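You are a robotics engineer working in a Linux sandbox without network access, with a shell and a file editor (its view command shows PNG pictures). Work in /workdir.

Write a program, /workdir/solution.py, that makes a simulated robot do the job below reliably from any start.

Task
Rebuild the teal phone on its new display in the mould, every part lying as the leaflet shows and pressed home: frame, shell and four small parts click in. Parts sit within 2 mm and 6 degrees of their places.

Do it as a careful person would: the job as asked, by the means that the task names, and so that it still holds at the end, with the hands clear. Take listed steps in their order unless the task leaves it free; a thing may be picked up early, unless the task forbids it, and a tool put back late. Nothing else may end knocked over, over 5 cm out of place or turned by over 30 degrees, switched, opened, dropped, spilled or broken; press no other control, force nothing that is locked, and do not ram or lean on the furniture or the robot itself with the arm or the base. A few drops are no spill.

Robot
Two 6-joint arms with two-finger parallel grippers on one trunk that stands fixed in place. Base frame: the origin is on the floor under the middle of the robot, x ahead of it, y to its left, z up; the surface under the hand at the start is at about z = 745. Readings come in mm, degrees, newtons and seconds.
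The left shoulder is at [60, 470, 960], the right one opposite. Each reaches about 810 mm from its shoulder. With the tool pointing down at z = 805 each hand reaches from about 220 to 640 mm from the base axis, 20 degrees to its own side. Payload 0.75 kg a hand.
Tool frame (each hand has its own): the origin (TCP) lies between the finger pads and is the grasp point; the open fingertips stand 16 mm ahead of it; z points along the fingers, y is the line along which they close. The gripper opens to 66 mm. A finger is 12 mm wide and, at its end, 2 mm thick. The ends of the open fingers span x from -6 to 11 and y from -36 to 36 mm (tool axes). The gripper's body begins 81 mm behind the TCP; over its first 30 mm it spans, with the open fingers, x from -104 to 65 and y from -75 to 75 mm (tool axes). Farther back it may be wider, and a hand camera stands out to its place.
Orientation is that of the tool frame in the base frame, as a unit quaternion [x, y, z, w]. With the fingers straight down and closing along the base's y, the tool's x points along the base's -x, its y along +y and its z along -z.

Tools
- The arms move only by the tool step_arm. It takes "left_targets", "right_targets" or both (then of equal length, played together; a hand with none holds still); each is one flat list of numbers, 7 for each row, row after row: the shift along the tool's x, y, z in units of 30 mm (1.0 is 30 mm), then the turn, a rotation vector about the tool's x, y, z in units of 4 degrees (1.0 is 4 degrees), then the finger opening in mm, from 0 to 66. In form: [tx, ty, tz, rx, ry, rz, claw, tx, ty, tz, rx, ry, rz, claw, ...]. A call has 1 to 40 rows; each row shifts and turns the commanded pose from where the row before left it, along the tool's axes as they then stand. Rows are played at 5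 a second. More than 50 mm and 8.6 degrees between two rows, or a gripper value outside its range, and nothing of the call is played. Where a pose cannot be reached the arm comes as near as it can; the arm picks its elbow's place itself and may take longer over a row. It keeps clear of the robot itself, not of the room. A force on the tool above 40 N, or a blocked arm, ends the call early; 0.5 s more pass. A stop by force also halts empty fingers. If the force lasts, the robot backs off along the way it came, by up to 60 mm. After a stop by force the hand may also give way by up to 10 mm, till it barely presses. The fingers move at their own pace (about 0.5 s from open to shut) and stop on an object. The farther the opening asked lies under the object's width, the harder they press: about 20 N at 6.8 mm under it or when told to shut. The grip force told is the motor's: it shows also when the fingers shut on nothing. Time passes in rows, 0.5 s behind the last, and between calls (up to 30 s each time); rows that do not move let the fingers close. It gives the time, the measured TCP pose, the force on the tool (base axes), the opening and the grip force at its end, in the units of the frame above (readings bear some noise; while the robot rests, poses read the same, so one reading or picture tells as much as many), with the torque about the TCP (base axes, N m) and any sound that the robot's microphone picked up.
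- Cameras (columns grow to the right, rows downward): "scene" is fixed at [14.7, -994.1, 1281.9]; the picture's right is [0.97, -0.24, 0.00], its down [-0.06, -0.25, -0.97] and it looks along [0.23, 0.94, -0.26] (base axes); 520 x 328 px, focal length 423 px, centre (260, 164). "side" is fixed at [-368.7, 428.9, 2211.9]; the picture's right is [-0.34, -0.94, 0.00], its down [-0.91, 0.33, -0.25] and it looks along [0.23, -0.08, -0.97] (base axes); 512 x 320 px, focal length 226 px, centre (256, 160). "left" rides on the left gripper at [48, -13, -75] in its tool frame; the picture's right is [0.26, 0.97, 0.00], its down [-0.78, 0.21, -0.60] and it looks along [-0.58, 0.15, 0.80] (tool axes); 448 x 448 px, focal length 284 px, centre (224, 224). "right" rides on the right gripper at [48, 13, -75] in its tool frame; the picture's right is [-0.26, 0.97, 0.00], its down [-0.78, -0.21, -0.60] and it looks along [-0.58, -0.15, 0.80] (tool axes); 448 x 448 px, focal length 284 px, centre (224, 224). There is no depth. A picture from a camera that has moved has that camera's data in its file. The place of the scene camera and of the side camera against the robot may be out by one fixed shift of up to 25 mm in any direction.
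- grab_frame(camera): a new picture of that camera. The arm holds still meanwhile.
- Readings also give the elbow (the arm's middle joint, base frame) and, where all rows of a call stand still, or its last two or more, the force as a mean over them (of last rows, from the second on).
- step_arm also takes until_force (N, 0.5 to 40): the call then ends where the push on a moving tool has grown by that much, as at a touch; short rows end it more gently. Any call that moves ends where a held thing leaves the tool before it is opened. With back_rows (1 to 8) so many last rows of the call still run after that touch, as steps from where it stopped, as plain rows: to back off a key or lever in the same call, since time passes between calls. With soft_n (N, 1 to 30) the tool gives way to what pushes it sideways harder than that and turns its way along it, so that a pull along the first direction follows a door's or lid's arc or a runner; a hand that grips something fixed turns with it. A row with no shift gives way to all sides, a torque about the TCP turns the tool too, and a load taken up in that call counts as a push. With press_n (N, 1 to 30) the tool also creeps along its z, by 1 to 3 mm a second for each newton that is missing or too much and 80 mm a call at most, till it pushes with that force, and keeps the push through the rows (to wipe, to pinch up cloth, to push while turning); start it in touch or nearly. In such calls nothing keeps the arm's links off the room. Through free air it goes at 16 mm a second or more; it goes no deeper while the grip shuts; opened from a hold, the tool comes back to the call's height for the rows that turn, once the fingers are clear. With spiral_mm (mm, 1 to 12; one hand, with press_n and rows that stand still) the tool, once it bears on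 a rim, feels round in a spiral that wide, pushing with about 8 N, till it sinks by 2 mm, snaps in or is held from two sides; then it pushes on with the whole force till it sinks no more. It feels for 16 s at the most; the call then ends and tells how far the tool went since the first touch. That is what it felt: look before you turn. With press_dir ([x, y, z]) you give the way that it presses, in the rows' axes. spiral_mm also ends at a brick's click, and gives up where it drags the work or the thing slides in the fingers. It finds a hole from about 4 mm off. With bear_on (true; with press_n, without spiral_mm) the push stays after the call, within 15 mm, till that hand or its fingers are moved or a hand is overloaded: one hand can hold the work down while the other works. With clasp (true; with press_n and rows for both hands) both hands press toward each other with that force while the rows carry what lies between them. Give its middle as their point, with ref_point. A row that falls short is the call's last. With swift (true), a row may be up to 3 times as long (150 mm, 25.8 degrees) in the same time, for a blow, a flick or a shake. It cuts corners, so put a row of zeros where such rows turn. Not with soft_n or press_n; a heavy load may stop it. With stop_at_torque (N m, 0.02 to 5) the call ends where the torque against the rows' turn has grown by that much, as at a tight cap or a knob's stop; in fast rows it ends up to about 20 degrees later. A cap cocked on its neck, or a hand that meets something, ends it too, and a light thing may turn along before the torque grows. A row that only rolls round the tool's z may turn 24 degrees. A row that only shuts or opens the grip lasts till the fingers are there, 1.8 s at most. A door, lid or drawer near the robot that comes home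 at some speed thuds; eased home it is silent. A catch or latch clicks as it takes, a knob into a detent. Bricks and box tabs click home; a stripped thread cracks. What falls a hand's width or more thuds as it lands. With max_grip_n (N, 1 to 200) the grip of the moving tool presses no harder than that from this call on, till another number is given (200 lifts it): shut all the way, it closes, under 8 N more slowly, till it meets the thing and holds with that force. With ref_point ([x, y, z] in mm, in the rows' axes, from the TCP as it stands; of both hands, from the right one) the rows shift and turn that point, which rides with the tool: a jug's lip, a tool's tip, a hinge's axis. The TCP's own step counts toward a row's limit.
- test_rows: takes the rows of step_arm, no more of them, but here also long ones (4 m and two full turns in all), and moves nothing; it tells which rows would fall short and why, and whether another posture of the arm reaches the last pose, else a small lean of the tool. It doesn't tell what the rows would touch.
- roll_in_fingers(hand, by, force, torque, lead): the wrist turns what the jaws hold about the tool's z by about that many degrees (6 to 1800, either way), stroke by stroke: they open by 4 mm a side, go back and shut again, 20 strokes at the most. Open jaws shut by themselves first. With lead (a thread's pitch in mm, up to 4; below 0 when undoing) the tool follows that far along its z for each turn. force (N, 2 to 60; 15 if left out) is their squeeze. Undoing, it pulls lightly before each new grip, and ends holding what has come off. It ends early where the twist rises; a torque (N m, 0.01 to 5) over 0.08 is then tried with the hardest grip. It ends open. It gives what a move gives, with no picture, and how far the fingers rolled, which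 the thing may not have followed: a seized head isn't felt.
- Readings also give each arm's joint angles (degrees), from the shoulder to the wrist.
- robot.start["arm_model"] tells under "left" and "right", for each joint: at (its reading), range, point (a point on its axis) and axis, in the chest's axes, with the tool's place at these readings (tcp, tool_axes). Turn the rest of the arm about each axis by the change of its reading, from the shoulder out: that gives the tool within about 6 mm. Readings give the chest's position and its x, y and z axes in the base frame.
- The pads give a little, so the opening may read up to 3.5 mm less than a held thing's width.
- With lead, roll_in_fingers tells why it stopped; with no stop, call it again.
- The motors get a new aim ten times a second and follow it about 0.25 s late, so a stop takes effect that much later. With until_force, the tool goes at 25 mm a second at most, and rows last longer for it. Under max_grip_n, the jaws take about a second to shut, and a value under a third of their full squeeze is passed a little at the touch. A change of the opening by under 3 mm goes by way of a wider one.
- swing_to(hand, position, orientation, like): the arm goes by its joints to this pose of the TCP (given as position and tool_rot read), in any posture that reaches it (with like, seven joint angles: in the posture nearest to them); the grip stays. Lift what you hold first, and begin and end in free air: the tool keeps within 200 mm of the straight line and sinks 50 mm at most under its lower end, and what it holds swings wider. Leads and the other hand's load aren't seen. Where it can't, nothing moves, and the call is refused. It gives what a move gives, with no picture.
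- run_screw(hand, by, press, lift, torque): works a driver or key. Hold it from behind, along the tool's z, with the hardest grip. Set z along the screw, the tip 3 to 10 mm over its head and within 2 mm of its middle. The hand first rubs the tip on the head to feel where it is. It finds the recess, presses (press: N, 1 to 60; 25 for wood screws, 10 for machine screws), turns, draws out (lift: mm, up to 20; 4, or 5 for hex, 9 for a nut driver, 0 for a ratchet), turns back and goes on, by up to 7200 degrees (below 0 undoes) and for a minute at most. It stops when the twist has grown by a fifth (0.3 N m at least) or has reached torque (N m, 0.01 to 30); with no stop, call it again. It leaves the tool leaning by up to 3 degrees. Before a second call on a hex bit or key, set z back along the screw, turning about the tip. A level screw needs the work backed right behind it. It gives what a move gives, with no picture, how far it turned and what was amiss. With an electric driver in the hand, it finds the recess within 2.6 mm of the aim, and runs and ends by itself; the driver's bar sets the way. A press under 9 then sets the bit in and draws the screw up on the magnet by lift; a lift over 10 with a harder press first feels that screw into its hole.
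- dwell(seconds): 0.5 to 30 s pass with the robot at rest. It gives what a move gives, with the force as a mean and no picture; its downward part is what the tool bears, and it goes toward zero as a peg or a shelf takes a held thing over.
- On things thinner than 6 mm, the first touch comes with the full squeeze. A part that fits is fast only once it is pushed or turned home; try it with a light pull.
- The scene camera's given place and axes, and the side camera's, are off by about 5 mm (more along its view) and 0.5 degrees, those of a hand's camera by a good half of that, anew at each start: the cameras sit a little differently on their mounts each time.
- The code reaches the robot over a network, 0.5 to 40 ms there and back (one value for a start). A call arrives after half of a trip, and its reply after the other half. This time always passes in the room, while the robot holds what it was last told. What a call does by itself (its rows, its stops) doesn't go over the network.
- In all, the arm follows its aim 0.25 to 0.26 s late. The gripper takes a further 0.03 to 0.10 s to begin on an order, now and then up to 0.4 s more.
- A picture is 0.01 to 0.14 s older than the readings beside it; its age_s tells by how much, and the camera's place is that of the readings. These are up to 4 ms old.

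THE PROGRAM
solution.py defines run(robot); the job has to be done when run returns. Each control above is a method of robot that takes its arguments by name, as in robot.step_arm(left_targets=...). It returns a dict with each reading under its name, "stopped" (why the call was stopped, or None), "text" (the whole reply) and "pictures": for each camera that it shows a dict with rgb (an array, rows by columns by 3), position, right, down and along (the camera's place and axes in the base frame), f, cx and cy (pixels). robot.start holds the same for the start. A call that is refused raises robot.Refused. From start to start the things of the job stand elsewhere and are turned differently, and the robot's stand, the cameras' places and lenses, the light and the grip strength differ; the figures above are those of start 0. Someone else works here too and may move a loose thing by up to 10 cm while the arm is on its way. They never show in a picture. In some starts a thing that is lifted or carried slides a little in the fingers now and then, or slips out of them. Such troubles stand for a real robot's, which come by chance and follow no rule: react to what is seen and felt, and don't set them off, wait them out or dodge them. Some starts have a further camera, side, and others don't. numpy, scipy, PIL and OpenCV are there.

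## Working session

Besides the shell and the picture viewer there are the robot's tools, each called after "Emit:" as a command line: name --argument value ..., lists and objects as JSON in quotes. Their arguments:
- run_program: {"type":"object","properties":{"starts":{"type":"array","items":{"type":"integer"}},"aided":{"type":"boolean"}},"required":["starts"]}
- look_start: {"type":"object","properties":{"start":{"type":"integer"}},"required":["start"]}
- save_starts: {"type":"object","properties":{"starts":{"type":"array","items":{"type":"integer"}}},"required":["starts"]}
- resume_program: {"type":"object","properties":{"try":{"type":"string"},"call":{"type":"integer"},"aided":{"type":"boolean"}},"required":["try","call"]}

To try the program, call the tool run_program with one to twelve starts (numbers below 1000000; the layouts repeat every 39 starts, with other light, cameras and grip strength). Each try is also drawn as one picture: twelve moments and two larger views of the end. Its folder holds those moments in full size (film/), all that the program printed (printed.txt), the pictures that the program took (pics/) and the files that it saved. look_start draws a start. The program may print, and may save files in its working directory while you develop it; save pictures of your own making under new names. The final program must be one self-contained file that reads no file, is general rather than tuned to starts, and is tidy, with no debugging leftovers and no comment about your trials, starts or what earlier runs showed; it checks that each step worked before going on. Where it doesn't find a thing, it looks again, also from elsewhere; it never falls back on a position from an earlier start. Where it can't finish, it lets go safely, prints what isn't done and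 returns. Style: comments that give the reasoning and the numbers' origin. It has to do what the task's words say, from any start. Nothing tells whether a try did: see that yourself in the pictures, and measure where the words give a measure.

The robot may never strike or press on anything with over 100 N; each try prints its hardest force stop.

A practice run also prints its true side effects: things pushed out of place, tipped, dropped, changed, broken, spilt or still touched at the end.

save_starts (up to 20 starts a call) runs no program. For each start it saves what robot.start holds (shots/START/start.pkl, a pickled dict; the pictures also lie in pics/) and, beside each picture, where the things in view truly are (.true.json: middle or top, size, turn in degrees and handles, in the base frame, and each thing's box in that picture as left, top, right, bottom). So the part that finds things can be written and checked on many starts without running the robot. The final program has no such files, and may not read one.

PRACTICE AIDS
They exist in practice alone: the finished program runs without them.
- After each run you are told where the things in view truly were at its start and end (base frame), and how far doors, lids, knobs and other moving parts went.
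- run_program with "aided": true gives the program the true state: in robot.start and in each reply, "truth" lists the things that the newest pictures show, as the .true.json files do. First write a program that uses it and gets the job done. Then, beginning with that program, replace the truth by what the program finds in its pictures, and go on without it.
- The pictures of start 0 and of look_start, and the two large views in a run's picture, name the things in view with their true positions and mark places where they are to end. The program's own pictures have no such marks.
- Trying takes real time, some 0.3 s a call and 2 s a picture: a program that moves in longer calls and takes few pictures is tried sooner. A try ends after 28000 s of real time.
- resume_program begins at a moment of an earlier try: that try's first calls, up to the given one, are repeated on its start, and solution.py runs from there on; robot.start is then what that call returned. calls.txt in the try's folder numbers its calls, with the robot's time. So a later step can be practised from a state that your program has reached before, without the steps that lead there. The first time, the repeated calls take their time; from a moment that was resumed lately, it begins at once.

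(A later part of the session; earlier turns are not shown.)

```bash
cd /workdir && cat src/h_job.py
```

```text
# ---------------------------------------------------------------- the job

# The steps in the leaflet's order.
# host, at: what a part lies on, and where. yaw: 0 or 180 grips across its width, 90 along its length.
# depth: how far the fingertips stay over its underside (enough to clear the pockets' 1.1 mm rims, where it is thick enough).
# lead: the height over its place at which it meets its guides. stop: the height down to which it goes freely while held.
# reads: how high over its place it measures when it is home, since the camera finds rounded edges a little low.
Step = namedtuple('Step', 'part host at yaw depth lead stop reads clicks')
STEPS = [Step('display', 'mould', (0, 0, 23), 0, -1.4, 4.5, 0, -0.55, False),
         Step('frame', 'mould', (0, 0, 25.05), 0, -0.9, 3.5, 1.3, -0.8, True),
         Step('vib', 'frame', (-55.4, 18.6, 1.2), 180, 1.8, 1.1, 0, -0.55, False),
         Step('selfie', 'frame', (-55.4, -15, 1.5), 180, 1.7, 1.1, 0, -0.2, False),
         Step('ear', 'frame', (-55.4, 2.2, 1), 90, 1.7, 1.1, 0, 0.1, False),
         Step('main', 'frame', (-34.35, 0, 1), 180, -0.6, 3.5, 2, 0.05, False),
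         Step('shield', 'main', (-3, -9, 1.25), 180, 0.5, 2.3, 2.3, -0.05, True),
         Step('cam', 'main', (-5.1, 14.05, 1.1), 90, 1.4, 0.8, 0, -0.15, True),
         Step('charge', 'frame', (49.55, 2.1, 1.3), 0, 1.8, 3.2, 0, -0.15, False),
         Step('speaker', 'frame', (49.7, -18.5, 1.4), 90, 2, 1.1, 0, -0.1, True),
         Step('jack', 'frame', (52.3, 20.05, 1.3), 0, 2, 1.1, 0, -0.05, False),
         Step('batt', 'frame', (8.8, 0, 1.5), 0, 2, 1.1, 0, -0.3, False),
         Step('shell', 'frame', (0, 0, 1.5), 0, 2, 3, 1, -0.6, True),
         Step('glass', 'shell', (-39.5, 14, 6.55), 180, 1.1, 0.8, 0, -0.25, True)]

# Neither hand reaches both the module rest and the mould where they stand, so both are slid here for the work.
WORK = dict(mould=flat(285, -38, TABLE, -90), modules=flat(440, -280, TABLE, -90))
EXPECTED = dict(panels=(500, 340), mould=(530, 120), modules=(500, -130))  # where to look first

# The charging board's edges end too near the next pockets' rims, so it is held by the outer end of its socket.
SOCKET = Slab(7.3, -2.1, 5, 8.2, 0, 0.8, 3.35, METAL)
TURN = (40, -48)  # the leans, one way and the other, at which the gripper's body still clears the table by about 8 mm

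# tool: its pose in the part's axes. proper: whether the part can be put in its place while so held.
# over_table: how high the fingertips then are over the bare table, if that is what the part lies on.
Grasp = namedtuple('Grasp', 'tool width opening proper over_table')


def grasps(step, block):
    """The ways to grip a part from above, each with its drawback as a number and how far it may be raised."""
    slab = block.slab if block else SOCKET if step.part == 'charge' else SHAPES[step.part][0]
    depth = 0.4 * slab.z1 if block else step.depth
    for swivel, drawback in ((0, 0), (-180, 1), (90, 3), (-90, 3))[:2 if slab is SOCKET else 4]:
        yaw = step.yaw + swivel
        length, width = slab.plan[2:4][::-1 if yaw % 180 else 1]
        square = swivel % 180 == 0 or REPEATS.get(step.part, 180) < 180
        # Beside an obstacle, a small part can be taken with no more than the pads' edges on its middle.
        for shift in (0, -0.23 * length, 0.23 * length) + (-4, 4) * (length < 14):
            for gap in (6, 4.5) if slab is SOCKET else (12, 8, 6, 4.5):
                if width + gap < 68:
                    tool = gripping(flat(*slab.plan[:2], 0, yaw) @ flat(x=shift), 0, depth)
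                    proper = square and abs(shift) < length / 4
                    # The fingertips must catch at least the last 0.7 mm of the part's flank.
                    yield (Grasp(tool, width, min(width + gap, 66), proper and not block, depth - slab.z0),
                           drawback + 6 * abs(shift) / length + 8 / gap + 3 * (not proper),
                           (1.95 if step.part == 'frame' else slab.z1) - 0.7 - depth)


@cache
def quarter_turns(slab, on_side):
    """The ways to grip a block with a leaning hand, each with the tool's pose that sets it down a quarter turned."""
    sides, height, ways = np.array(slab.plan[2:4]), slab.z1, []
    for yaw in (0,) if on_side else sorted((0, 180, 90, -90), key=lambda yaw: sides[::-1 if yaw % 180 else 1][0]):
        length, width = sides[::-1 if yaw % 180 else 1]
        # The fingertips are 10 mm wide. Their low corner goes this far short of the block's middle, so that the
        # pads still cover the middle, and the block hangs nearly down to the table when the other corner is the low one.
        short, lean = np.clip(0.55 * height, 1.5, 4), np.radians(TURN[0])
        tool = gripping(flat(yaw=yaw) @ flat(x=short - 5 * np.cos(lean)), 0, 5 * np.sin(lean), TURN[0])
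        hanging = max(short + length / 2 - 5 * np.sin(np.radians(-TURN[1])), 5 * np.sin(np.radians(-TURN[1])))
        ways.append((Grasp(tool, width, width + 14, False, 0), gripping(flat(yaw=yaw), 0, hanging, TURN[1])))
    return ways


class Job:
    def __init__(self, robot):
        self.bench, self.left, self.right = Bench(), Hand(robot, 'left'), Hand(robot, 'right')
        self.busy, self.done = None, []
        self.home = {}  # where each station that has been slid stood before
        self.arranged = False  # whether the mould and the module rest stand at their places of work
        self.gripped = None  # the held part's pose in the tool when it was gripped, or last seen to have slid
        self.proper = False  # whether the held part can be put in its place as it is held
        self.last = None  # where the part in work was last known to be
        self.misses = 0  # how often that part has been found beside or over its place
        self.trim = np.zeros(2)  # how far beside its place it is aimed, as these misses have taught
        self.snags = 0  # how often in a row the fingers have caught on something else as they closed on it
        self.mended = 0  # how many of the clips heard to spring open have been seen to

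    def use(self, hand):
        """Only one hand is over the work at a time; the other waits far to its own side."""
        if self.busy not in (hand, None):
            self.busy.travel(pose((330, -420 * self.busy.mirror, 950), DOWN))
        self.busy = hand
        return hand

    def persist(self, action, *arguments, tries=4):
        """Repeat an action that meets with trouble, each time from free air."""
        for tries_left in range(tries - 1, -1, -1):
            try:
                return action(*arguments)
            except Trouble as trouble:
                log('TROUBLE', action.__name__, trouble)
                self.back_off()
                if not tries_left:
                    raise Stuck(str(trouble)) from None

    def back_off(self):
        hand = self.busy
        with suppress(Trouble):
            if not hand.part and hand.opening > hand.grip + 3:  # it still grips the mould, or a part that it was about to lift
                hand.fingers(hand.opening + 10)
        with suppress(Trouble):
            hand.swing(flat(z=max(15, TABLE + 70 - hand.tip[2])) @ hand.pose)

    def calibrate(self, hand):
        """Learn how the camera sits on the hand from the fingers, against a background that shows them well."""
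        for x, y in ((350, 400), (430, 330), (330, 250)):
            self.use(hand).swing(pose((x, -y * hand.mirror, 950), DOWN))
            views = []
            for opening in (40, 66):
                hand.fingers(opening)
                views.append(hand.look())
            if hand.calibrate(views) > 0.75:
                return

    def find(self, hand, station):
        """Locate a station anew, and note if someone has moved it from its place of work."""
        before = hand.place.get(station, flat(*EXPECTED[station]))
        self.bench.locate(self.use(hand), station, before[:2, 3], EXPECTED[station])
        if station in WORK and norm((hand.place[station] - before)[:2, 3]) > 35:
            self.arranged = False
            self.left.unsure.add('mould')

    def prepare(self):
        for hand in (self.right, self.left):
            self.persist(self.calibrate, hand)
        for hand, station in ((self.left, 'panels'), (self.right, 'modules')):
            self.persist(self.find, hand, station)
        self.left.unsure.add('mould')

    def arrange(self):
        """Bring the module rest and the mould to their places of work."""
        self.bring(self.right, 'modules', WORK['modules'], 20)
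        self.bring(self.left, 'mould', WORK['mould'], 12)
        self.right.place['mould'] = self.left.place['mould']
        self.right.loosen('mould', 15, 6, 3)
        self.right.unsure.add('mould')
        self.arranged = True

    def bring(self, hand, station, goal, tolerance):
        """Slide a station until it stands within so many mm, and degrees, of goal."""
        if station in hand.unsure:
            self.find(hand, station)
        for _ in range(3):
            off = inv(goal) @ hand.place[station]
            if max(norm(off[:2, 3]), abs(yaw_of(off))) > tolerance:
                self.slide(hand, station, goal)

    def slide(self, hand, station, goal):
        """Slide a station over the table: a rest by the fingertips' friction on a bare spot, the heavier mould gripped."""
        if station != 'mould':
            handle, yaw, span = ((48, -52, 4.3), 90, 0) if station == 'modules' else ((0, -45, 4.1), 90, 0)
        elif 'display' in self.done:  # by the uppermost panel alone: squeezing the stack would spring its clips
            handle, yaw, span = (-20, 0, 28.5 if 'shell' in self.done else 23), 0, 59
        else:
            handle, yaw, span = (-20, 0, 17.5), 0, 44

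        def tool(place, lean):
            return gripping(place @ flat(*handle), yaw, 0, lean)

        start = self.use(hand).place[station]
        goal = flat(*goal[:2, 3], start[2, 3], yaw_of(goal))
        lean = max(range(-40, 41, 5), key=lambda a: min(30, *(hand.spare(tool(p, a)) for p in (start, goal))) - abs(a) / 10)
        hand.grip = opening = min(span + 14, 66) if span else 30
        hand.travel(hand.above(tool(start, lean), 40))
        self.bench.confirm(hand, station)
        start = hand.place[station]
        self.home.setdefault(station, start)
        hand.run_in(tool(start, lean), 20)
        self.bench.confirm(hand, station)
        start, clicks = hand.place[station], self.clicks()
        left = hand.creep(tool(start, lean), 0 if span else -3)
        hand.relax()
        log('slide', station, lean, left)
        if left > (2 if span else 4):
            raise Trouble(f'something is in the way on the {NAMES[station]}')
        hand.unsure.add(station)
        if span:
            hand.fingers(0)
            if abs(hand.opening - span) > 3:
                hand.fingers(opening)
                raise Trouble('the mould was not gripped')
        hand.haul(flat(*goal[:2, 3], start[2, 3], yaw_of(goal)) @ inv(start), 2 if span else 4)
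        if self.clicks() < clicks:
            log('SPRUNG')
            hand.push(9)
            hand.relax()
        hand.fingers(opening)
        hand.rise(40)
        self.bench.locate(hand, station, goal[:2, 3], start[:2, 3])
        log('now', station, hand.place[station][:3, 3], yaw_of(hand.place[station]), hand.bias)

    def seat(self, step):
        """A part's place in the mould's axes."""
        return self.bench.parts['mould'].get(step.host, np.eye(4)) @ flat(*step.at)

    def offset(self, step):
        """The pose of a part on the mould in the axes of its place."""
        return inv(self.seat(step)) @ self.bench.parts['mould'][step.part]

    def is_near_seat(self, step):
        if step.part not in self.bench.parts['mould'] or step.part in self.bench.blocks:
            return False
        off = self.offset(step)
        return norm(off[:3, 3]) < 5 and abs(wrap(yaw_of(off), REPEATS.get(step.part, 360))) < 12

    def choose_grasp(self, hand, step, place, relief):
        """The best grasp for which the fingers have room, raised as far as the ground demands; None if there is none."""
        # A small part propped on its pocket's rim is gripped as deep as if it were home, or its low side would slip out.
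        choices, near = [], self.is_near_seat(step)
        sink = np.clip(self.offset(step)[2, 3], 0, 1) if near and radius(step.part) < 14 else 0
        for grasp, drawback, headroom in grasps(step, self.bench.blocks.get(step.part)):
            lift = max(-sink, -relief.room(place @ grasp.tool, grasp.opening, grasp.width))
            if lift < headroom and hand.spare(place @ grasp.tool) > 10:
                if near or self.snags:  # opened wide, a finger may come down outside the frame and catch on its rim
                    drawback += abs(grasp.opening - grasp.width - 6) / 3
                lift = min(lift + 0.3 * self.snags, headroom)
                over_table = grasp.over_table + lift if relief.is_on_table(place) else None
                choices.append((drawback + 2 * lift, grasp._replace(tool=flat(z=lift) @ grasp.tool, over_table=over_table)))
        return min(choices, key=lambda choice: choice[0])[1] if choices else None

    def choose_turn(self, hand, block, place, relief, margin):
        """A quarter turn for a block on the bare table, if there is room and reach for one with so many mm to spare."""
        for grasp, release in quarter_turns(block.slab, block.on_side) if relief.is_on_table(place) else ():
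            if all(relief.is_free(tool, grasp.opening, margin) and hand.spare(tool) > 15 + 2 * margin
                   for tool in (place @ grasp.tool, place @ release)):
                return grasp, release
        return None

    def fetch(self, hand, step):
        """Bring a part from wherever it lies to just over its place, or else one stage nearer to that."""
        bench, part = self.bench, step.part
        lying, block = bench.parts[bench.station_of(part)], bench.blocks.get(part)
        if radius(part) < 14 and tilt_of(lying[part]) < (25 if self.is_near_seat(step) else 12):  # the fingers will square it
            lying[part] = level(lying[part])
        if self.is_near_seat(step) and self.aside(step) < 2.5:
            self.trim = np.clip(self.trim - 0.35 * self.offset(step)[:2, 3], -0.6, 0.6)
            log('AGAIN', part, self.trim)
        place, relief = bench.pose_of(hand, part), bench.relief(hand, part)
        self.last = place
        quarter = block and self.choose_turn(hand, block, place, relief, 3)
        if quarter:
            return self.turn_over(hand, part, place, *quarter)
        grasp = self.choose_grasp(hand, step, place, relief)
        log('grasp', part, *(() if grasp is None else (carry(grasp.tool, TIP), yaw_of(grasp.tool), *grasp[1:])))
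        clearings = (spot for spot in relief.clearings(part, place, 12) if hand.spare(gripping(spot, 0)) > 15)
        if not grasp:
            goals = (spot for spot in clearings if spot[2, 3] < corners(part, place)[:, 2].min() + 2)
< truncated lines 257-392 >
..., goal, route, relief):
        """Carry the held part along a route, 8 mm over whatever lies beneath, so that a slip is only a short fall."""
        start = hand.tool @ hand.held
        waist, *_, wrist = hand.joints(goal @ inv(hand.held)) - hand.joints(hand.tool)
        swivel = waist - wrist + wrap(yaw_of(goal) - yaw_of(start) - waist + wrist)  # the way round that the wrist allows
        count = 4 * int(np.ceil(max(length_of(route) / 20, abs(swivel) / 12, 1))) + 1
        places = [flat(*point, 0, yaw_of(start) + swivel * k) for point, k in zip(along(route, count), np.linspace(0, 1, count))]
        ground = [relief.under(hand.part, place, 8).max() for place in places]
        for k in range(0, count, 4):
            place = flat(z=max(ground[max(k - 4, 0):k + 5]) + 8) @ places[k]
            hand.go(place @ inv(hand.held))
            hop(self, hand, k, count, place)

    def check_grip(self, hand, view):
        """See in a picture taken at the mould how the held part sits in the fingers."""
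        tool = inv(hand.place['mould']) @ hand.tool
        axes = np.kron(np.eye(2), self.gripped[:3, :3].T)
        (firm, as_gripped), (slid, as_slid) = (
            self.bench.measure([view], 'mould', hand.part, tool @ self.gripped, axes @ leeway @ axes.T)
            for leeway in (spread(0.3, 0.1, 0.2, 0.3, 1, 0.3), spread(3, 0.1, 2, 0.3, 6, 0.3)))
        # A looser fit always gains a few edge points by chance; only a clear gain means that the part has slid (down).
        if as_slid.share > 0.5 and as_slid.count > 1.3 * as_gripped.count + 4 and (slid - tool @ self.gripped)[2, 3] < 1:
            hand.held = self.gripped = inv(tool) @ slid
            log('SLID', hand.part)
        elif as_gripped.share > 0.5:
            hand.held = inv(tool) @ firm

    def put(self, hand, step):
        """Set the held part into its place. A landing is good to about 0.5 mm, so it may take a few."""
        def goal(height=0):
            return hand.place['mould'] @ self.seat(step) @ flat(*self.trim, height) @ inv(hand.held)

        def miss():
            return (inv(goal() @ hand.held) @ hand.tool @ hand.held)[:3, 3]

        clicks = self.clicks()
        hand.travel(hand.above(goal(step.lead), 26), TABLE + 40, 25)
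        for tries_left in range(4, -1, -1):
            self.check_grip(hand, self.bench.confirm(hand, 'mould'))
            hand.run_in(goal(step.lead), 14)
            self.check_grip(hand, self.bench.confirm(hand, 'mould'))
            hand.creep(goal(step.lead))
            log('at lead', step.part, miss(), hand.bearing())
            # The shield has no guides, and is let go just over its clips: let go under load, they can take before it is down.
            if self.clicks() == clicks and step.stop < step.lead:
                hand.creep(goal(), -1, False)
            log('down', miss(), hand.bearing())
            hand.relax()
            log('relaxed', miss(), hand.bearing())
            self.check_grip(hand, self.bench.watch(hand, 'mould')[0])
            aside, high = np.abs(miss()[:2]).max(), miss()[2] - step.stop
            log('seen', miss(), truth(step.part))
            in_guides = aside < 1 and high < 0.6 and step.stop < step.lead
            if self.clicks() > clicks or aside < 0.4 or in_guides or not tries_left:
                break
            hand.rise(24)
        hand.part = None
        hand.fingers(hand.span + (4 if hand.span < 20 else 7))  # any wider, they would shove a small part's neighbours
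        log('opened', hand.opening - hand.span)
        self.bench.parts['mould'][step.part] = self.seat(step)
        hand.rise(22)

    def clicks(self):
        """How many clips hold, by ear."""
        return sum(hand.snaps - hand.pops for hand in (self.left, self.right))

    def inspect(self, hand, step, slack=0):
        """Measure a part in the mould from four sides, as flatly as reach allows. Tells whether it is home."""
        lying, seat, tools, views = self.bench.parts['mould'], hand.place['mould'] @ self.seat(step), [], []
        for yaw in (0, 90, 180, 270):
            leaning = (gripping(seat, yaw, 0, lean) @ flat(12, 0, -22 - radius(step.part) / 2) for lean in (-24, -16, -8, 0))
            tools += islice((tool for tool in leaning if hand.spare(tool) > 25
                             and clears_platform(carry(tool, fingers_and_body(66, 66)))), 1)
        hand.grip, wrist = 66, hand.joints(hand.tool)[5]
        for tool in sorted(tools, key=lambda tool: -wrist * hand.joints(tool)[5]):
            hand.travel(tool, TABLE + 45)
            views.append(self.bench.confirm(hand, 'mould', self.bench.corners_of(hand, step.part)))
        lying.pop(step.part)
        if lying:
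            self.bench.follow_phone(views)
        seat = lying[step.part] = self.seat(step)
        at, fit = self.bench.measure(views, 'mould', step.part, seat, PROPPED)
        if fit.share < 0.4:
            raise Astray(hand.place['mould'] @ seat)
        lying[step.part] = flat(z=-step.reads) @ at
        log('INSPECT', step.part, fit.share, twist(inv(seat) @ at), self.aside(step), len(views), truth(step.part))
        # Propped on a rim, its middle is 0.55 mm high, and on its clips 1.1 mm; the measure is good to about 0.1 mm.
        # If it keeps measuring just too high, it is the measure that is off.
        limit = (0.55 if step.clicks else 0.32) + 0.05 * max(self.misses - 4, 0) + slack
        home = self.offset(step)[2, 3] + 0.4 * max(self.aside(step) - 0.65, 0) < limit
        if home:
            lying[step.part] = flat(*at[:2, 3], seat[2, 3], yaw_of(at))
        return home

    def aside(self, step):
        """How far a part's corners lie beside their places."""
        return np.abs((corners(step.part, self.offset(step)) - corners(step.part, np.eye(4)))[:, :2]).max()

    def press(self, hand, step, most):
        """Press on a part's middle with the shut fingertips. More than some 10 N would spring a clip again."""
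        top = max(slab.z1 for slab in SHAPES[step.part] if not slab.wall and norm(slab.plan[:2]) < 1)
        spot = gripping(level(self.bench.parts['mould'][step.part]), step.yaw - 180, top)
        hand.grip = 66
        hand.travel(hand.above(hand.place['mould'] @ spot, 28), TABLE + 45)
        self.bench.confirm(hand, 'mould')
        goal = hand.place['mould'] @ spot
        hand.fingers(0)
        hand.run_in(goal, 10)
        sounds = hand.sounds
        hand.creep(goal, -3)
        log('touch', step.part, hand.tip - carry(goal, TIP), hand.bearing())
        if hand.sounds == sounds:
            hand.push(most)
        hand.relax()
        hand.rise(22)

    def nudge(self, hand, step):
        """Shove a propped part off its pocket's rim, by closing the fingers lightly round its place. Tells if they could."""
        body, off, relief = SHAPES[step.part][0], self.offset(step)[:2, 3], self.bench.relief(hand, step.part)
        axis = np.abs(off).argmax()
        width, way = body.plan[2 + axis], -np.sign(off) * (np.arange(2) == axis)

        def goal(yaw, further=0):  # a little beyond the place, where the pocket's far wall stops the part
            return gripping(hand.place['mould'] @ self.seat(step) @ flat(*(0.25 + further) * way), yaw, step.depth)

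        choices = [(yaw, width + gap) for gap in (7, 9, 11) for yaw in step.yaw + np.array([0, -90, 90, -180])
                   if (yaw % 180 == 0) == axis and abs(off[axis]) + 1.5 < gap / 2 and width + gap < 66
                   and relief.room(goal(yaw), width + gap, width) > 0 and hand.spare(goal(yaw)) > 25]
        if not choices or not 0 < step.depth < body.z1 or abs(off[1 - axis]) > 2.5:
            return False
        (yaw, hand.grip), further = choices[0], 0
        hand.travel(hand.above(goal(yaw), 28), TABLE + 45)
        for _ in range(3):
            self.bench.confirm(hand, 'mould')
            hand.run_in(goal(yaw, further), 14)
            self.bench.confirm(hand, 'mould')
            left = hand.creep(goal(yaw, further), 0.15)
            hand.relax()
            beyond = (hand.tip - carry(goal(yaw), TIP)) @ hand.place['mould'][:3, :2] @ way
            log('NUDGE', step.part, way, hand.grip - width, left, beyond, truth(step.part))
            if step.depth + left < body.z1 - 0.35 and -0.35 < beyond < 0.6:
                hand.fingers(width - 1)
                log('pinched', hand.opening - width)
                hand.fingers(width + 5)
                hand.rise(22)
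                return True
            further -= 0.6 * np.clip(beyond, -1, 1)
            hand.rise(24)
        return False

    def settle(self, hand, step, clicks):
        """See whether a part at its place is home, pressing it if it has clips, until so many clips hold."""
        for presses in range(1 + 3 * step.clicks):
            if presses:
                self.press(hand, step, 6.5 + 1.2 * presses)
            home, clipped = self.inspect(hand, step), step.clicks and self.clicks() >= clicks
            # A clipped part can't be taken out again. And a click may have been cancelled out by another clip's springing.
            if clipped and presses or home and (clipped or presses == 3 * step.clicks):
                at = self.bench.parts['mould'][step.part]
                self.bench.parts['mould'][step.part] = flat(*at[:2, 3], self.seat(step)[2, 3], yaw_of(at))
                return True
            if not (home or clipped) and self.aside(step) > (0.7 if presses else 1.5):
                break
        self.misses += 1
        return False

    def mend(self, hand):
        """A clip has been heard to spring open, which needn't show: press each part that has clips, gently at first."""
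        pops, clipped = self.left.pops + self.right.pops, [step for step in STEPS if step.clicks and self.is_near_seat(step)]
        for most in (5, 8):
            for step in reversed(clipped[4:] or clipped):  # the shell covers the first four
                if self.clicks() < len(clipped):
                    log('MEND', step.part)
                    self.press(hand, step, most)
        self.mended = pops

    def search(self, hand, part):
        """Find a part that has gone astray, and list it with the nearest station. Gives the hand that can reach it."""
        bench, other = self.bench, self.left if hand is self.right else self.right
        if bench.seek(hand, part, self.last, 9.5) or bench.comb(hand, part, self.last):
            return hand
        if bench.comb(self.use(other), part, self.last):
            return other
        if bench.seek(self.use(hand), part, self.last, 1):
            return hand
        raise Stuck(f'the {NAMES[part]} was not found')

    def fit(self, step):
        """Do one step of the leaflet, and see that it is done."""
        bench, part = self.bench, step.part
        hand = self.left if part in WAITING['panels'] else self.right
        clicks, troubles = self.clicks() + step.clicks, 0
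        self.misses, self.trim, bench.finds, bench.combed = 0, np.zeros(2), [], set()
        for _ in range(50):
            try:
                if not self.arranged and not hand.part:
                    self.arrange()
                elif self.use(hand).unsure:
                    self.find(hand, min(hand.unsure))
                elif hand.part and (troubles > 2 or not self.proper or not self.arranged):
                    self.set_aside(hand)
                elif hand.part:
                    self.put(hand, step)
                elif self.mended < self.left.pops + self.right.pops:
                    self.mend(hand)
                elif part in self.done:
                    break
                elif not bench.station_of(part):
                    hand = self.search(hand, part)
                elif self.is_near_seat(step) and self.settle(hand, step, clicks):
                    self.done.append(part)
                elif not (self.is_near_seat(step) and self.misses % 3 and self.nudge(hand, step)):
                    self.reach_for(hand, step)
                    self.fetch(hand, step)
                    troubles = 0
            except Trouble as trouble:
                log('TROUBLE', part, type(trouble).__name__, trouble.args[0][:3, 3] if isinstance(trouble, Astray) else trouble)
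                troubles += 1
                if isinstance(trouble, Astray):
                    self.last = trouble.args[0]
                stray = bench.finds and not hand.part and part not in self.done
                if isinstance(trouble, Astray) or troubles > 2 and stray:  # it may be a false find
                    troubles = 0
                    for lying in bench.parts.values():
                        lying.pop(part, None)
                self.back_off()
        if part not in self.done:
            raise Stuck(f'the {NAMES[part]} could not be fitted')

    def review(self):
        """Before the shell covers them, see that no small part has since been jolted out of its pocket."""
        for step in (step for step in STEPS if not step.clicks and radius(step.part) < 20):
            try:
                home = self.inspect(self.use(self.right), step, 0.4)
            except Trouble:
                home = False
            if not home:
                self.done.remove(step.part)
                self.fit(step)

    def reach_for(self, hand, step):
        """Get ready to fetch a part: pull its rest nearer if need be, and look at the mould, which a panel will hide."""
        station, lying = self.bench.station_of(step.part), self.bench.pose_of(hand, step.part)
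        short = 60 - hand.spare(gripping(level(lying), step.yaw, 30))
        if short > 5 and station == 'panels' and self.bench.parts[station][step.part][2, 3] > 3:
            self.slide(hand, station, flat(*-(short + 15) * hand.outward(lying[:3, 3])) @ hand.place[station])
        if step.part in ('display', 'shell', 'glass') and station != 'mould':
            hand.travel(hand.above(gripping(hand.place['mould'] @ self.seat(step), step.yaw), 60), TABLE + 80)
            self.bench.confirm(hand, 'mould')

    def finish(self):
        """Let go of whatever is held, slide the stations back to where they stood, and take the hands clear."""
        if self.busy.part:
            with suppress(Trouble, Stuck):
                self.set_aside(self.busy)
        for station, hand in (('panels', self.left), ('mould', self.left), ('modules', self.right)):
            if station in self.home:
                home = self.home[station]  # at the very end of the arm's reach, it stops a little short
                short = np.clip(norm((home[:3, 3] - hand.shoulder)[:2]) - 600, 0, 20)
                try:
                    self.persist(self.bring, hand, station, flat(*-short * hand.outward(home[:3, 3])) @ home, 22)
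                except Stuck as reason:
                    print(f'Not done: the {NAMES[station]} is not back at its place ({reason}).')
        with suppress(Stuck):
            self.persist(self.use, None)
```

```bash
cd /workdir && sed -n 255,395p src/h_job.py
```

```text
        if not grasp:
            goals = (spot for spot in clearings if spot[2, 3] < corners(part, place)[:, 2].min() + 2)
        elif grasp.proper:
            goals = iter([hand.place['mould'] @ self.seat(step)])
        elif block:
            yaws = sorted(range(-180, 180, 15), key=lambda yaw: abs(wrap(yaw - yaw_of(place))))
            goals = (goal for spot in islice(clearings, 0, None, 3) if relief.is_on_table(spot)
                     for goal in (flat(*spot[:3, 3], yaw) for yaw in yaws)
                     if self.choose_turn(hand, block, goal, relief, 10) and hand.spare(goal @ grasp.tool) > 25)
        else:
            goals = (spot for spot in clearings if hand.spare(spot @ grasp.tool) > 15)
        goal = next(goals, None)
        if goal is None:
            raise Stuck('there is no room on the table')
        log('goal', goal[:3, 3], yaw_of(goal))
        route = relief.route(part, place, goal, hand.shoulder)
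        bench.survey(hand, part, route)
        if not grasp:
            return self.pull_clear(hand, part, place, goal)
        self.pick(hand, part, grasp)
        self.convey(hand, goal, route, relief)
        if not grasp.proper:
            self.lay_down(hand, goal @ inv(hand.held))

    def turn_over(self, hand, part, place, grasp, release):
        """Turn a part by a quarter where it lies: from its back onto its side, or from there face up."""
        log('turn', part, place[:3, 3], yaw_of(place), yaw_of(grasp.tool), hand.joints(place @ grasp.tool), hand.joints(place @ release))
        self.bench.survey(hand, part, np.array([place[:2, 3]] * 2))
        self.pick(hand, part, grasp)
        hand.travel(hand.above(place @ release, 24), TABLE + 35)
        self.lay_down(hand, place @ release)

    def pull_clear(self, hand, part, place, goal):
        """Slide a part that can't be gripped a little way towards a clearing, with the fingertips on its lower side."""
        body = self.bench.shape(part)[0]
        downhill = -place[2, :2] / (norm(place[2, :2]) + 0.03)
        spot = carry(place, np.r_[0.3 * downhill * body.plan[2:4], body.z1])
        yaws = np.arange(-180, 180, 15)
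        points = np.array([carry(gripping(flat(*spot), yaw), fingers_and_body(0, 0)) for yaw in yaws])
        room = np.minimum(points[..., 2] - self.bench.relief(hand, part).at(points), 3).sum(1)
        touch = gripping(flat(*spot), max(zip(room, yaws), key=lambda one: one[0] + min(hand.spare(gripping(flat(*spot), one[1])), 60))[1])
        hand.travel(hand.above(touch, 30), TABLE + 45)
        hand.fingers(0)
        hand.run_in(touch, 14)
        left, way = hand.creep(touch, -4), (goal - place)[:2, 3]
        log('pull', part, hand.tip - spot, hand.bearing(), way)
        hand.relax()
        if abs(left) < 3:  # else it isn't the part that the fingertips are on
            place = flat(*way * min(1, 30 / norm(way))) @ place
            hand.haul(flat(*way * min(1, 30 / norm(way))), 3)
        hand.rise(30)
        raise Astray(place)

    def lay_down(self, hand, tool):
        """Set the held part on level ground, with the tool about so posed, to be gripped anew."""
        hand.go(hand.above(tool, 24))
        hand.run_in(tool, 12)
        left = hand.creep(tool, -4)
        log('laid', left, hand.free, hand.bearing())
        hand.relax()
        part, place, hand.part = hand.part, hand.tool @ hand.held, None
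        hand.fingers(hand.opening + 12)
        hand.rise(30)
        if part in self.bench.blocks:
            place = place @ self.bench.blocks[part].inside
        # On its side, a part is hard to find and to tell front from back, so what is known of it is best kept.
        if not (60 < tilt_of(place) < 120 and self.bench.verify(hand, part, place)):
            raise Astray(place)

    def set_aside(self, hand):
        """Lay a part that can't be put in its place on a clearing, however it sits in the fingers."""
        relief, near = self.bench.relief(hand, None), flat(*-80 * hand.outward(hand.tip)) @ level(hand.tool @ hand.held)
        for spot in relief.clearings(hand.part, near, 12):
            tool = gripping(flat(*spot[:3, 3]), yaw_of(hand.tool) + 180, 2)
            if spot[2, 3] < relief.table + 6 and hand.spare(tool) > 25:
                hand.travel(hand.above(tool, 24), TABLE + 50, 25)
                return self.lay_down(hand, tool)
        raise Stuck('there is no room on the table')

    def pick(self, hand, part, grasp):
        bench = self.bench
        station = bench.station_of(part)
        lying = bench.parts[station]

        def goal():
            return bench.pose_of(hand, part) @ grasp.tool

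        def check(doubted=False):
            view, known = bench.watch(hand, station, bench.corners_of(hand, part) if doubted else None)
            wide = doubted and grasp.over_table is not None  # away from the stations, the hand knows less well where it is
            at, fit = bench.measure([view], station, part, lying[part], LYING * (1 + 3 * wide), (14,) * wide + (7, 3, 2))
            if fit.share > 0.3:
                lying[part] = at
            # A stray may hardly show against what it lies on; then the grip will tell.
            if not bench.finds and not known and fit.share < 0.6:
                hand.unsure.add(station)
                raise Trouble(f'the {NAMES[station]} is not where it was')
            if not bench.finds and fit.share <= 0.3:
                raise Astray(bench.pose_of(hand, part))

        hand.grip = grasp.opening
        hand.travel(hand.above(goal(), 28), TABLE + 45, max_grip_n=200)
        check(True)
        hand.run_in(goal(), 14)
        check()
        if grasp.over_table is not None:  # the table's height is known to only 1.5 mm, so it is felt for
            higher = hand.creep(goal(), -grasp.over_table - 3.5) + grasp.over_table
            log('felt', higher, hand.free, hand.bearing())
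            lying[part] = flat(z=np.clip(higher, -3, 3)) @ lying[part]
            if grasp.over_table > 0.5:
                hand.relax()
                hand.rise(24)
                hand.run_in(goal(), 14)
            check()
        left = hand.creep(goal(), 0.15)
        if hand.bearing() < 2.5 or left > 2.5:  # else the fingertips are on what the part lies on, and best stay there
            hand.relax()
        log('at part', part, twist(inv(goal()) @ hand.tool), left, hand.bearing())
        hand.fingers(0, 8)
        if hand.bearing() > 0:
            hand.relax()
        if not -2.5 < hand.opening - grasp.width < 1.5:
            log('MISSED', hand.opening)
            self.snags = self.snags + 1 if hand.opening > grasp.width else 0
            hand.fingers(grasp.opening)
            hand.rise(30)
            raise Astray(bench.pose_of(hand, part))
        bench.watch(hand, station, bench.corners_of(hand, part))
        # The fingers centre and square the part; only its place along them and its pitch are as it lay.
        off = twist(inv(hand.tool) @ goal()) * (1, 0, 1, 0, 1, 0)
        hand.part, hand.held, hand.span = part, untwist(off) @ inv(grasp.tool), hand.opening
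        self.gripped, self.proper, self.snags = hand.held, grasp.proper, 0
        del lying[part]
        bench.combed.clear()
        log('gripped', hand.opening - grasp.width, off[::2])
        hand.rise(9)

    def convey(self, hand, goal, route, relief):
        """Carry the held part along a route, 8 mm over whatever lies beneath, so that a slip is only a short fall."""
        start = hand.tool @ hand.held
        waist, *_, wrist = hand.joints(goal @ inv(hand.held)) - hand.joints(hand.tool)
```

```bash
cd /workdir && grep -A25 CRASH runs/036_start35/log.txt | cut -c1-220; cat src/d_things.py; cat src/i_run.py; cat src/z_dev.py
```

```text
1011 938s CRASH Traceback (most recent call last):
  File "solution.py", line 2066, in run
    J.fit(step);log('DONE',step.part)
    ~~~~~^^^^^^
  File "solution.py", line 1912, in fit
    self.fetch(hand, step)
    ~~~~~~~~~~^^^^^^^^^^^^
  File "solution.py", line 1559, in fetch
    grasp = self.choose_grasp(hand, step, place, relief)
  File "solution.py", line 1527, in choose_grasp
    for grasp, drawback, headroom in grasps(step, self.bench.blocks.get(step.part)):
                                     ~~~~~~^^^^^^^^^^^^^^^^^^^^^^^^^^^^^^^^^^^^^^^^
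  File "solution.py", line 1354, in grasps
    for shift in (0, -0.23 * length, 0.23 * length) + (-4, 4) * (length < 14):
                                                      ~~~~~~~~^~~~~~~~~~~~~~~
TypeError: can't multiply sequence by non-int of type 'numpy.bool'

GREEN, BLUE, BEIGE = (74, 115, 71), (90, 120, 145), (160, 154, 138)
METAL, GREY, DARK, BLACK = (170, 172, 170), (130, 132, 132), (54, 55, 55), (25, 25, 25)
RED, ORANGE, YELLOW, GOLD, TEAL = (132, 48, 43), (168, 105, 56), (192, 155, 48), (165, 138, 68), (44, 98, 104)
BOARD, NAVY, PALE, IVORY = (51, 90, 60), (50, 62, 102), (170, 173, 172), (185, 184, 167)


def mark(x, y, length, width, z, colour, radius=0, edges='t'):
    return Slab(x, y, length, width, radius, z, z, colour, edges=edges)


def disc(x, y, diameter, z, colour, edges='t'):
    return mark(x, y, diameter, diameter, z, colour, diameter / 2, edges)


SHAPES = dict(
    display=[Slab(0, 0, 128.2, 59, 7.1, 0, 1.3, BLACK, BLACK, edges='f'), mark(0, 0, 125.9, 56.4, 1.3, METAL, 5.7),
             mark(6, -4, 72.4, 8, 1.3, ORANGE), mark(51.3, 1, 18.2, 38.2, 1.3, (215, 140, 95)),
             mark(-33.2, -4, 6, 10.2, 1.3, YELLOW), mark(51.7, 10.1, 9, 12.1, 1.3, (70, 120, 170))],
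    frame=[Slab(0, 0, 128.1, 59, 7, 0, 0.9, BLACK, BLACK), mark(0, 0, 120.1, 52.3, 0.9, GREY, 1),
           mark(8.2, 0, 55.6, 52, 0.9, PALE, edges=''), mark(48.2, 0, 24.8, 52.4, 0.9, DARK),
           mark(-34.85, -9.1, 12, 13.1, 0.9, ORANGE), mark(-33.6, 18.35, 4.75, 5.15, 0.9, (160, 142, 40)),
           mark(8.5, 10.45, 36.2, 5.3, 0.9, (200, 204, 208)), mark(8.5, -10.45, 36.2, 5.3, 0.9, (200, 204, 208)),
           Slab(0, 0, 125.2, 55.85, 4.8, 0.9, 1.95, BLACK, BLACK, wall=1.7, edges='i')],
    shell=[Slab(0, 0, 127.9, 59, 7.1, 0, 6, TEAL, edges='tf'), disc(-39.5, 0.1, 4.1, 6, IVORY),
           disc(-39.5, 14, 13.7, 7.15, DARK)],
    vib=[Slab(0, 0, 8.3, 8.3, 4.15, 0, 3.3, METAL), disc(0, 0, 6.2, 3.7, (49, 85, 145))],
    ear=[Slab(0, 0, 6.6, 13.5, 0, 0, 2.85, METAL), mark(0, 0, 4, 10.9, 3.4, RED)],
    selfie=[Slab(0, 0, 8.1, 8.1, 0, 0, 2.85, (45, 45, 45)), disc(0, 0, 3, 4.6, (30, 36, 56))],
    jack=[Slab(0, 0, 13.5, 6.45, 0, 0, 4, IVORY, (150, 150, 135)), mark(5.55, 0, 2.35, 5.9, 4, DARK)],
    cam=[Slab(0, 0, 11, 11, 0, 0, 2.85, GOLD), Slab(0, 0, 8.15, 8.15, 4.075, 2.85, 4, (50, 50, 52), BLACK)],
    shield=[Slab(0, 0, 17.3, 25.2, 0, 0, 2, METAL), mark(0, 0, 11.95, 19.95, 2.35, ORANGE)],
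    speaker=[Slab(0, 0, 18.9, 13, 0, 0, 4.2, (45, 45, 45)), mark(0, 0, 13, 9, 4.2, METAL)],
    glass=[Slab(0, 0, 12, 12, 6, 0, 2.45, METAL), disc(0, 0, 10.6, 2.6, BLACK)],
    main=[Slab(0, 0, 27.8, 50.1, 0, 0, 1, BOARD, edges='tf'),
          disc(9.95, 21.05, 5.3, 1, (205, 180, 110)), disc(9.95, -21.05, 5.3, 1, (205, 180, 110)),
          disc(9.95, 21.05, 2.4, 1, DARK, ''), disc(9.95, -21.05, 2.4, 1, DARK, ''),
          Slab(-5.1, 14.05, 14.1, 14.1, 0, 1, 1.3, (140, 145, 120), wall=1.4, edges='ti'),
          Slab(10.2, 0, 3.2, 11.8, 0, 1, 2.4, DARK), Slab(-3, -9, 14.4, 22.25, 0, 1, 2.25, METAL),
          mark(-3.1, -3.5, 12.1, 9, 2.4, DARK), mark(-3.1, -14.2, 12.1, 9.45, 2.4, DARK)],
    charge=[Slab(0, 0, 19.9, 21.9, 0, 0, 0.8, NAVY, edges='tf'),
            disc(-6, 7.1, 5.6, 0.8, (190, 165, 105)), disc(-6, -6.9, 5.6, 0.8, (190, 165, 105)),
            disc(-6, 7.1, 2.6, 0.8, DARK, ''), disc(-6, -6.9, 2.6, 0.8, DARK, ''),
            Slab(0.2, 6.6, 3.4, 3.1, 0, 0.8, 1.7, GOLD), Slab(6.35, -2.1, 6.7, 8.2, 0, 0.8, 3.35, METAL)],
    batt=[Slab(0, 0, 52.9, 43.2, 0, 0, 4.55, (50, 50, 50)), mark(-22.5, 0, 7.3, 41.5, 4.55, YELLOW)],
    modules=[Slab(0, 0, 206, 204, 6, 0, 4.25, BLUE, edges='tf')],
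    panels=[Slab(0, 0, 150, 262, 6, 0, 4.05, BEIGE, edges='tf')],
    mould=[Slab(0, 0, 176, 106, 6, 0, 13.6, METAL, (60, 85, 55)), Slab(0, 0, 116.2, 44.1, 0, 13.6, 22, RED, (35, 18, 15))],
)

# Where the parts wait on their rests (the rests' own axes); all lie on pedestals whose tops are 13 mm up.
WAITING = dict(
    panels=dict(display=(0, -90), frame=(0, 0), shell=(0, 90)),
    modules=dict(vib=(-78, -78), ear=(-32, -78), selfie=(14, -78), jack=(66, -78), cam=(-78, -22), shield=(-26, -22),
                 speaker=(28, -22), glass=(80, -22), main=(-72, 56), charge=(-16, 56), batt=(58, 56)),
    mould={})
STATIONS = list(WAITING)
PEDESTAL, TABLE, PLATFORM = 13, 745, 833  # heights
MAT = np.array([(215, -430), (660, 620)])  # the free table: from its near edge to the leaflet, and to the next bench
OVERHANG = np.array([42, 25])  # how far the gripper's body may stand out over that; the robot's platform begins at x = 165

# Pedestals and posts are not measured on: they only hide things and stand in the way.
SHAPES['modules'] += [Slab(*at, *((18.5, 16.5) if part == 'shield' else np.multiply(SHAPES[part][0].plan[2:4], 0.8)),
                           0, 4.2, PEDESTAL, BLUE, edges='') for part, at in WAITING['modules'].items()]
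SHAPES['panels'] += [Slab(x, y, 8, 44, 0, 4.05, PEDESTAL, BEIGE, edges='')
                     for _, y in WAITING['panels'].values() for x in (-46, 46)]
SHAPES['posts'] = [Slab(x * i, y * j, *size, 0, 13.6, 27.5, GREY, edges='')
                   for x, y, *size in ((50, 33, 12, 6), (67.4, 16, 6, 12)) for i in (-1, 1) for j in (-1, 1)]


# Turns after which a part looks the same again.
REPEATS = dict(vib=1, glass=1, selfie=90, cam=90, ear=180, shield=180, speaker=180)


def corners(part, place):
    return carry(place, np.concatenate([slab.corners for slab in SHAPES[part]]))


def radius(thing):
    return SHAPES[thing][0].radius


def half_size(part):
    """Half the sides of the box round a part."""
    return np.r_[SHAPES[part][0].plan[2:4], max(slab.z1 for slab in SHAPES[part])] / 2


def on_mat(points, margin=0):
    return np.all((points[..., :2] > MAT[0] + margin) & (points[..., :2] < MAT[1] - margin), -1)


def clears_platform(points):
    return np.all(on_mat(points, -OVERHANG) | (points[:, 2] > PLATFORM + 25))


def mat_points(spacing, place, margin=0):
    """Points all over the free table, the nearest to a place first."""
    points = MAT.mean(0) + lattice(*MAT[1] - MAT[0] - 2 * margin, spacing)
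    return points[np.argsort(norm(points - place[:2, 3], axis=1))]


# A part that doesn't lie face up, as a plain block. inside: the part's pose in it; on its side, its face looks along x.
Block = namedtuple('Block', 'slab on_side inside')


def as_block(part, place):
    """The block for a part that lies so, and the block's upright pose."""
    body, half, face = SHAPES[part][0], half_size(part), place[:3, 2]
    middle, on_side = carry(place, half * (0, 0, 1)), face[2] > -0.7
    if on_side:
        k = np.abs(place[2, :2]).argmax()
        up = (0, 0, 1) - face[2] * face if body.plan[4] else place[:3, k] * place[2, k]  # a disc stands any way round
        axes, half = np.c_[face, np.cross(up, face) / norm(up), up / norm(up)], half[[2, 1 - k, k]]
    else:
        axes = place[:3, :3] * (1, -1, -1)
    slab = Slab(0, 0, *2 * half[:2], 0 if on_side else body.plan[4], 0, 2 * half[2], body.top)
    upright = pose(middle, axes) @ flat(z=-half[2])
    return Block(slab, on_side, inv(upright) @ place), upright


def run(robot):
    job = Job(robot)
    try:
        job.prepare()
        for step in STEPS:
            if step.part == 'shell':
                job.review()
            job.fit(step)
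    except Stuck as reason:
        missing = ', '.join(NAMES[step.part] for step in STEPS if step.part not in job.done)
        print(f'Stopped, because {reason}. Not done: {missing}.')
    job.finish()
    if len(job.done) == len(STEPS):
        sprung = job.clicks() < sum(step.clicks for step in STEPS)
        print('Not done: a clip has sprung open again.' if sprung else 'The phone is rebuilt.')
import pickle,time
LOG=[];HANDS={}
def fmt(a):
    if isinstance(a,np.ndarray):return '['+' '.join(f'{x:.2f}' if abs(x)<10 else f'{x:.1f}' for x in a.ravel())+']'
    return f'{a:.2f}' if isinstance(a,(float,np.floating)) else str(a)
CALLS=[0,0.]
def log(*a):
    s=f'{CALLS[0]} {CALLS[1]:.0f}s '+' '.join(fmt(x) for x in a);LOG.append(dict(k='log',s=s))
    with open('log.txt','a') as f:f.write(s+'\n')
_note=Arm.note
def note(self,reply):
    _note(self,reply)
    if reply is self.robot.start and not hasattr(self,'command'):return
    CALLS[0]+=1;CALLS[1]=reply['t']
    extra=[l for l in reply['text'].split('\n') if not l.startswith(('t:','truth','picture','left_','right_','chest ','left joints','right joints'))]
    if extra or reply.get('stopped'):log('TEXT',extra,reply.get('stopped'))
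    LOG.append(dict(k='arm',n=CALLS[0],t=reply['t'],h=self.side,pose=self.pose,tool=self.tool,cmd=self.command,F=self.force,M=np.array(reply[self.side+'_torque']),q=reply[self.side+'_joint angles'],op=self.opening,grip=self.grip,ff=reply[self.side+'_finger_force']))
Arm.note=note
_look=Hand.look
def look(self):
    v=_look(self);CALLS[0]+=1
    v.entry=dict(k='pic',n=CALLS[0],h=self.side,pic=dict(png=cv2.imencode('.png',np.rint(v.image**2-12).astype(np.uint8))[1].tobytes(),f=v.focal,cx=224,cy=224,position=v.told[:3,3],right=v.told[:3,0],down=v.told[:3,1],along=v.told[:3,2]),cam=v.camera,hidden=np.packbits(v.hidden),tool=self.tool,pose=self.pose,mount=self.mount,op=self.opening,tag='')
    LOG.append(v.entry);return v
Hand.look=look
_listen=Arm.listen
def listen(self,reply):
    _listen(self,reply)
    if reply.get('truth') and reply.get('pictures'):
        T=reply['truth'];T=T['things'] if isinstance(T,dict) else T
        LOG.append(dict(k='truth',n=CALLS[0]+1,things=T))
        for t in T:TRUTH[t['name']]=t
Arm.listen=listen
TRUTH={}
TN=dict(display='small display',frame='mid frame',vib='vibration motor',selfie='selfie camera',ear='earpiece',main='main board',shield='shield lid',cam='main camera',charge='charging board',speaker='loudspeaker',jack='headphone jack',batt='slim battery',shell='teal phone shell',glass='camera glass')
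def truth(part):
    t=TRUTH.get(TN[part]);return 'T' if t is None else f"T {t['centre']} yaw {t['yaw']} tilt {t.get('tilt')} {t.get('foot_top_z')}"

def save(job,name):
    rb=job.left.robot;st={}
    for h in(job.left,job.right):st[h.side]={k:v for k,v in h.__dict__.items() if k!='robot'}
    st['job']={k:v for k,v in job.__dict__.items() if k not in('left','right','bench')};st['parts']=job.bench.parts;st['calls']=list(CALLS)
    pickle.dump(st,open(f'state_{name}.pkl','wb'));log('SAVED',name)
def restore(robot,path):
    st=pickle.load(open(path,'rb'));job=Job.__new__(Job);job.__dict__.update(st['job']);job.bench=Bench();job.bench.parts=st['parts'];CALLS[:]=st['calls']
    for side in('left','right'):
        h=Hand.__new__(Hand);h.__dict__.update(st[side]);h.robot=robot;setattr(job,side,h)
    return job
def dump():
    names={id(v):k for k,v in SHAPES.items()}
    for e in LOG:
        if 'bodies' in e:e['bodies']=[(names[id(s)],p) for s,p in e['bodies'] if id(s) in names]
    pickle.dump(LOG,open('log.pkl','wb'))
DROP=dict(p=0,n={},rng=np.random.default_rng(1),at=None)
def hop(job,hand,k,count,place):
    e=((hand.tool@hand.held)-place)[:3,3];DROP.setdefault('e',[]).append(e)
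    if k==0:
        DROP['e']=[e];DROP['at']=None
        if DROP['n'].get(hand.part,0)<2 and count>12 and DROP['rng'].random()<DROP['p']:DROP['at']=4*DROP['rng'].integers(0,count//4+1)
    if k==count-1:E=np.array(DROP['e']);log('carried',count//4,'z',E[:,2].min(),E[:,2].max(),'xy',np.abs(E[:,:2]).max())
    if k==DROP['at']:
        r=DROP['rng'];DROP['n'][hand.part]=DROP['n'].get(hand.part,0)+1
        hand.go(flat(*r.uniform(-8,8,2),r.uniform(1,6))@place@flat(yaw=r.normal()*8)@inv(hand.held))
        log('DROPTEST',hand.part,k//4,count//4);hand.part=None;hand.fingers(min(66,hand.span+20));raise Astray(hand.tool@hand.held)
_add=Stray.add
def add(self,view,bodies,before=None):
    LOG.append(dict(k='add',part=self.part,first=not self.views,n=view.entry['n'],cam=view.camera,hidden=np.packbits(view.hidden),bodies=bodies,table=self.relief.table,
        before=before and (before.entry['n'],before.camera,np.packbits(before.hidden))))
    _add(self,view,bodies,before)
Stray.add=add
_guesses=Stray.guesses
def guesses(self,centres,reach):
    t=time.process_time();G=_guesses(self,centres,reach);LOG.append(dict(k='guesses',centres=centres,reach=reach,G=G,n=CALLS[0],t=time.process_time()-t));return G
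Stray.guesses=guesses
```

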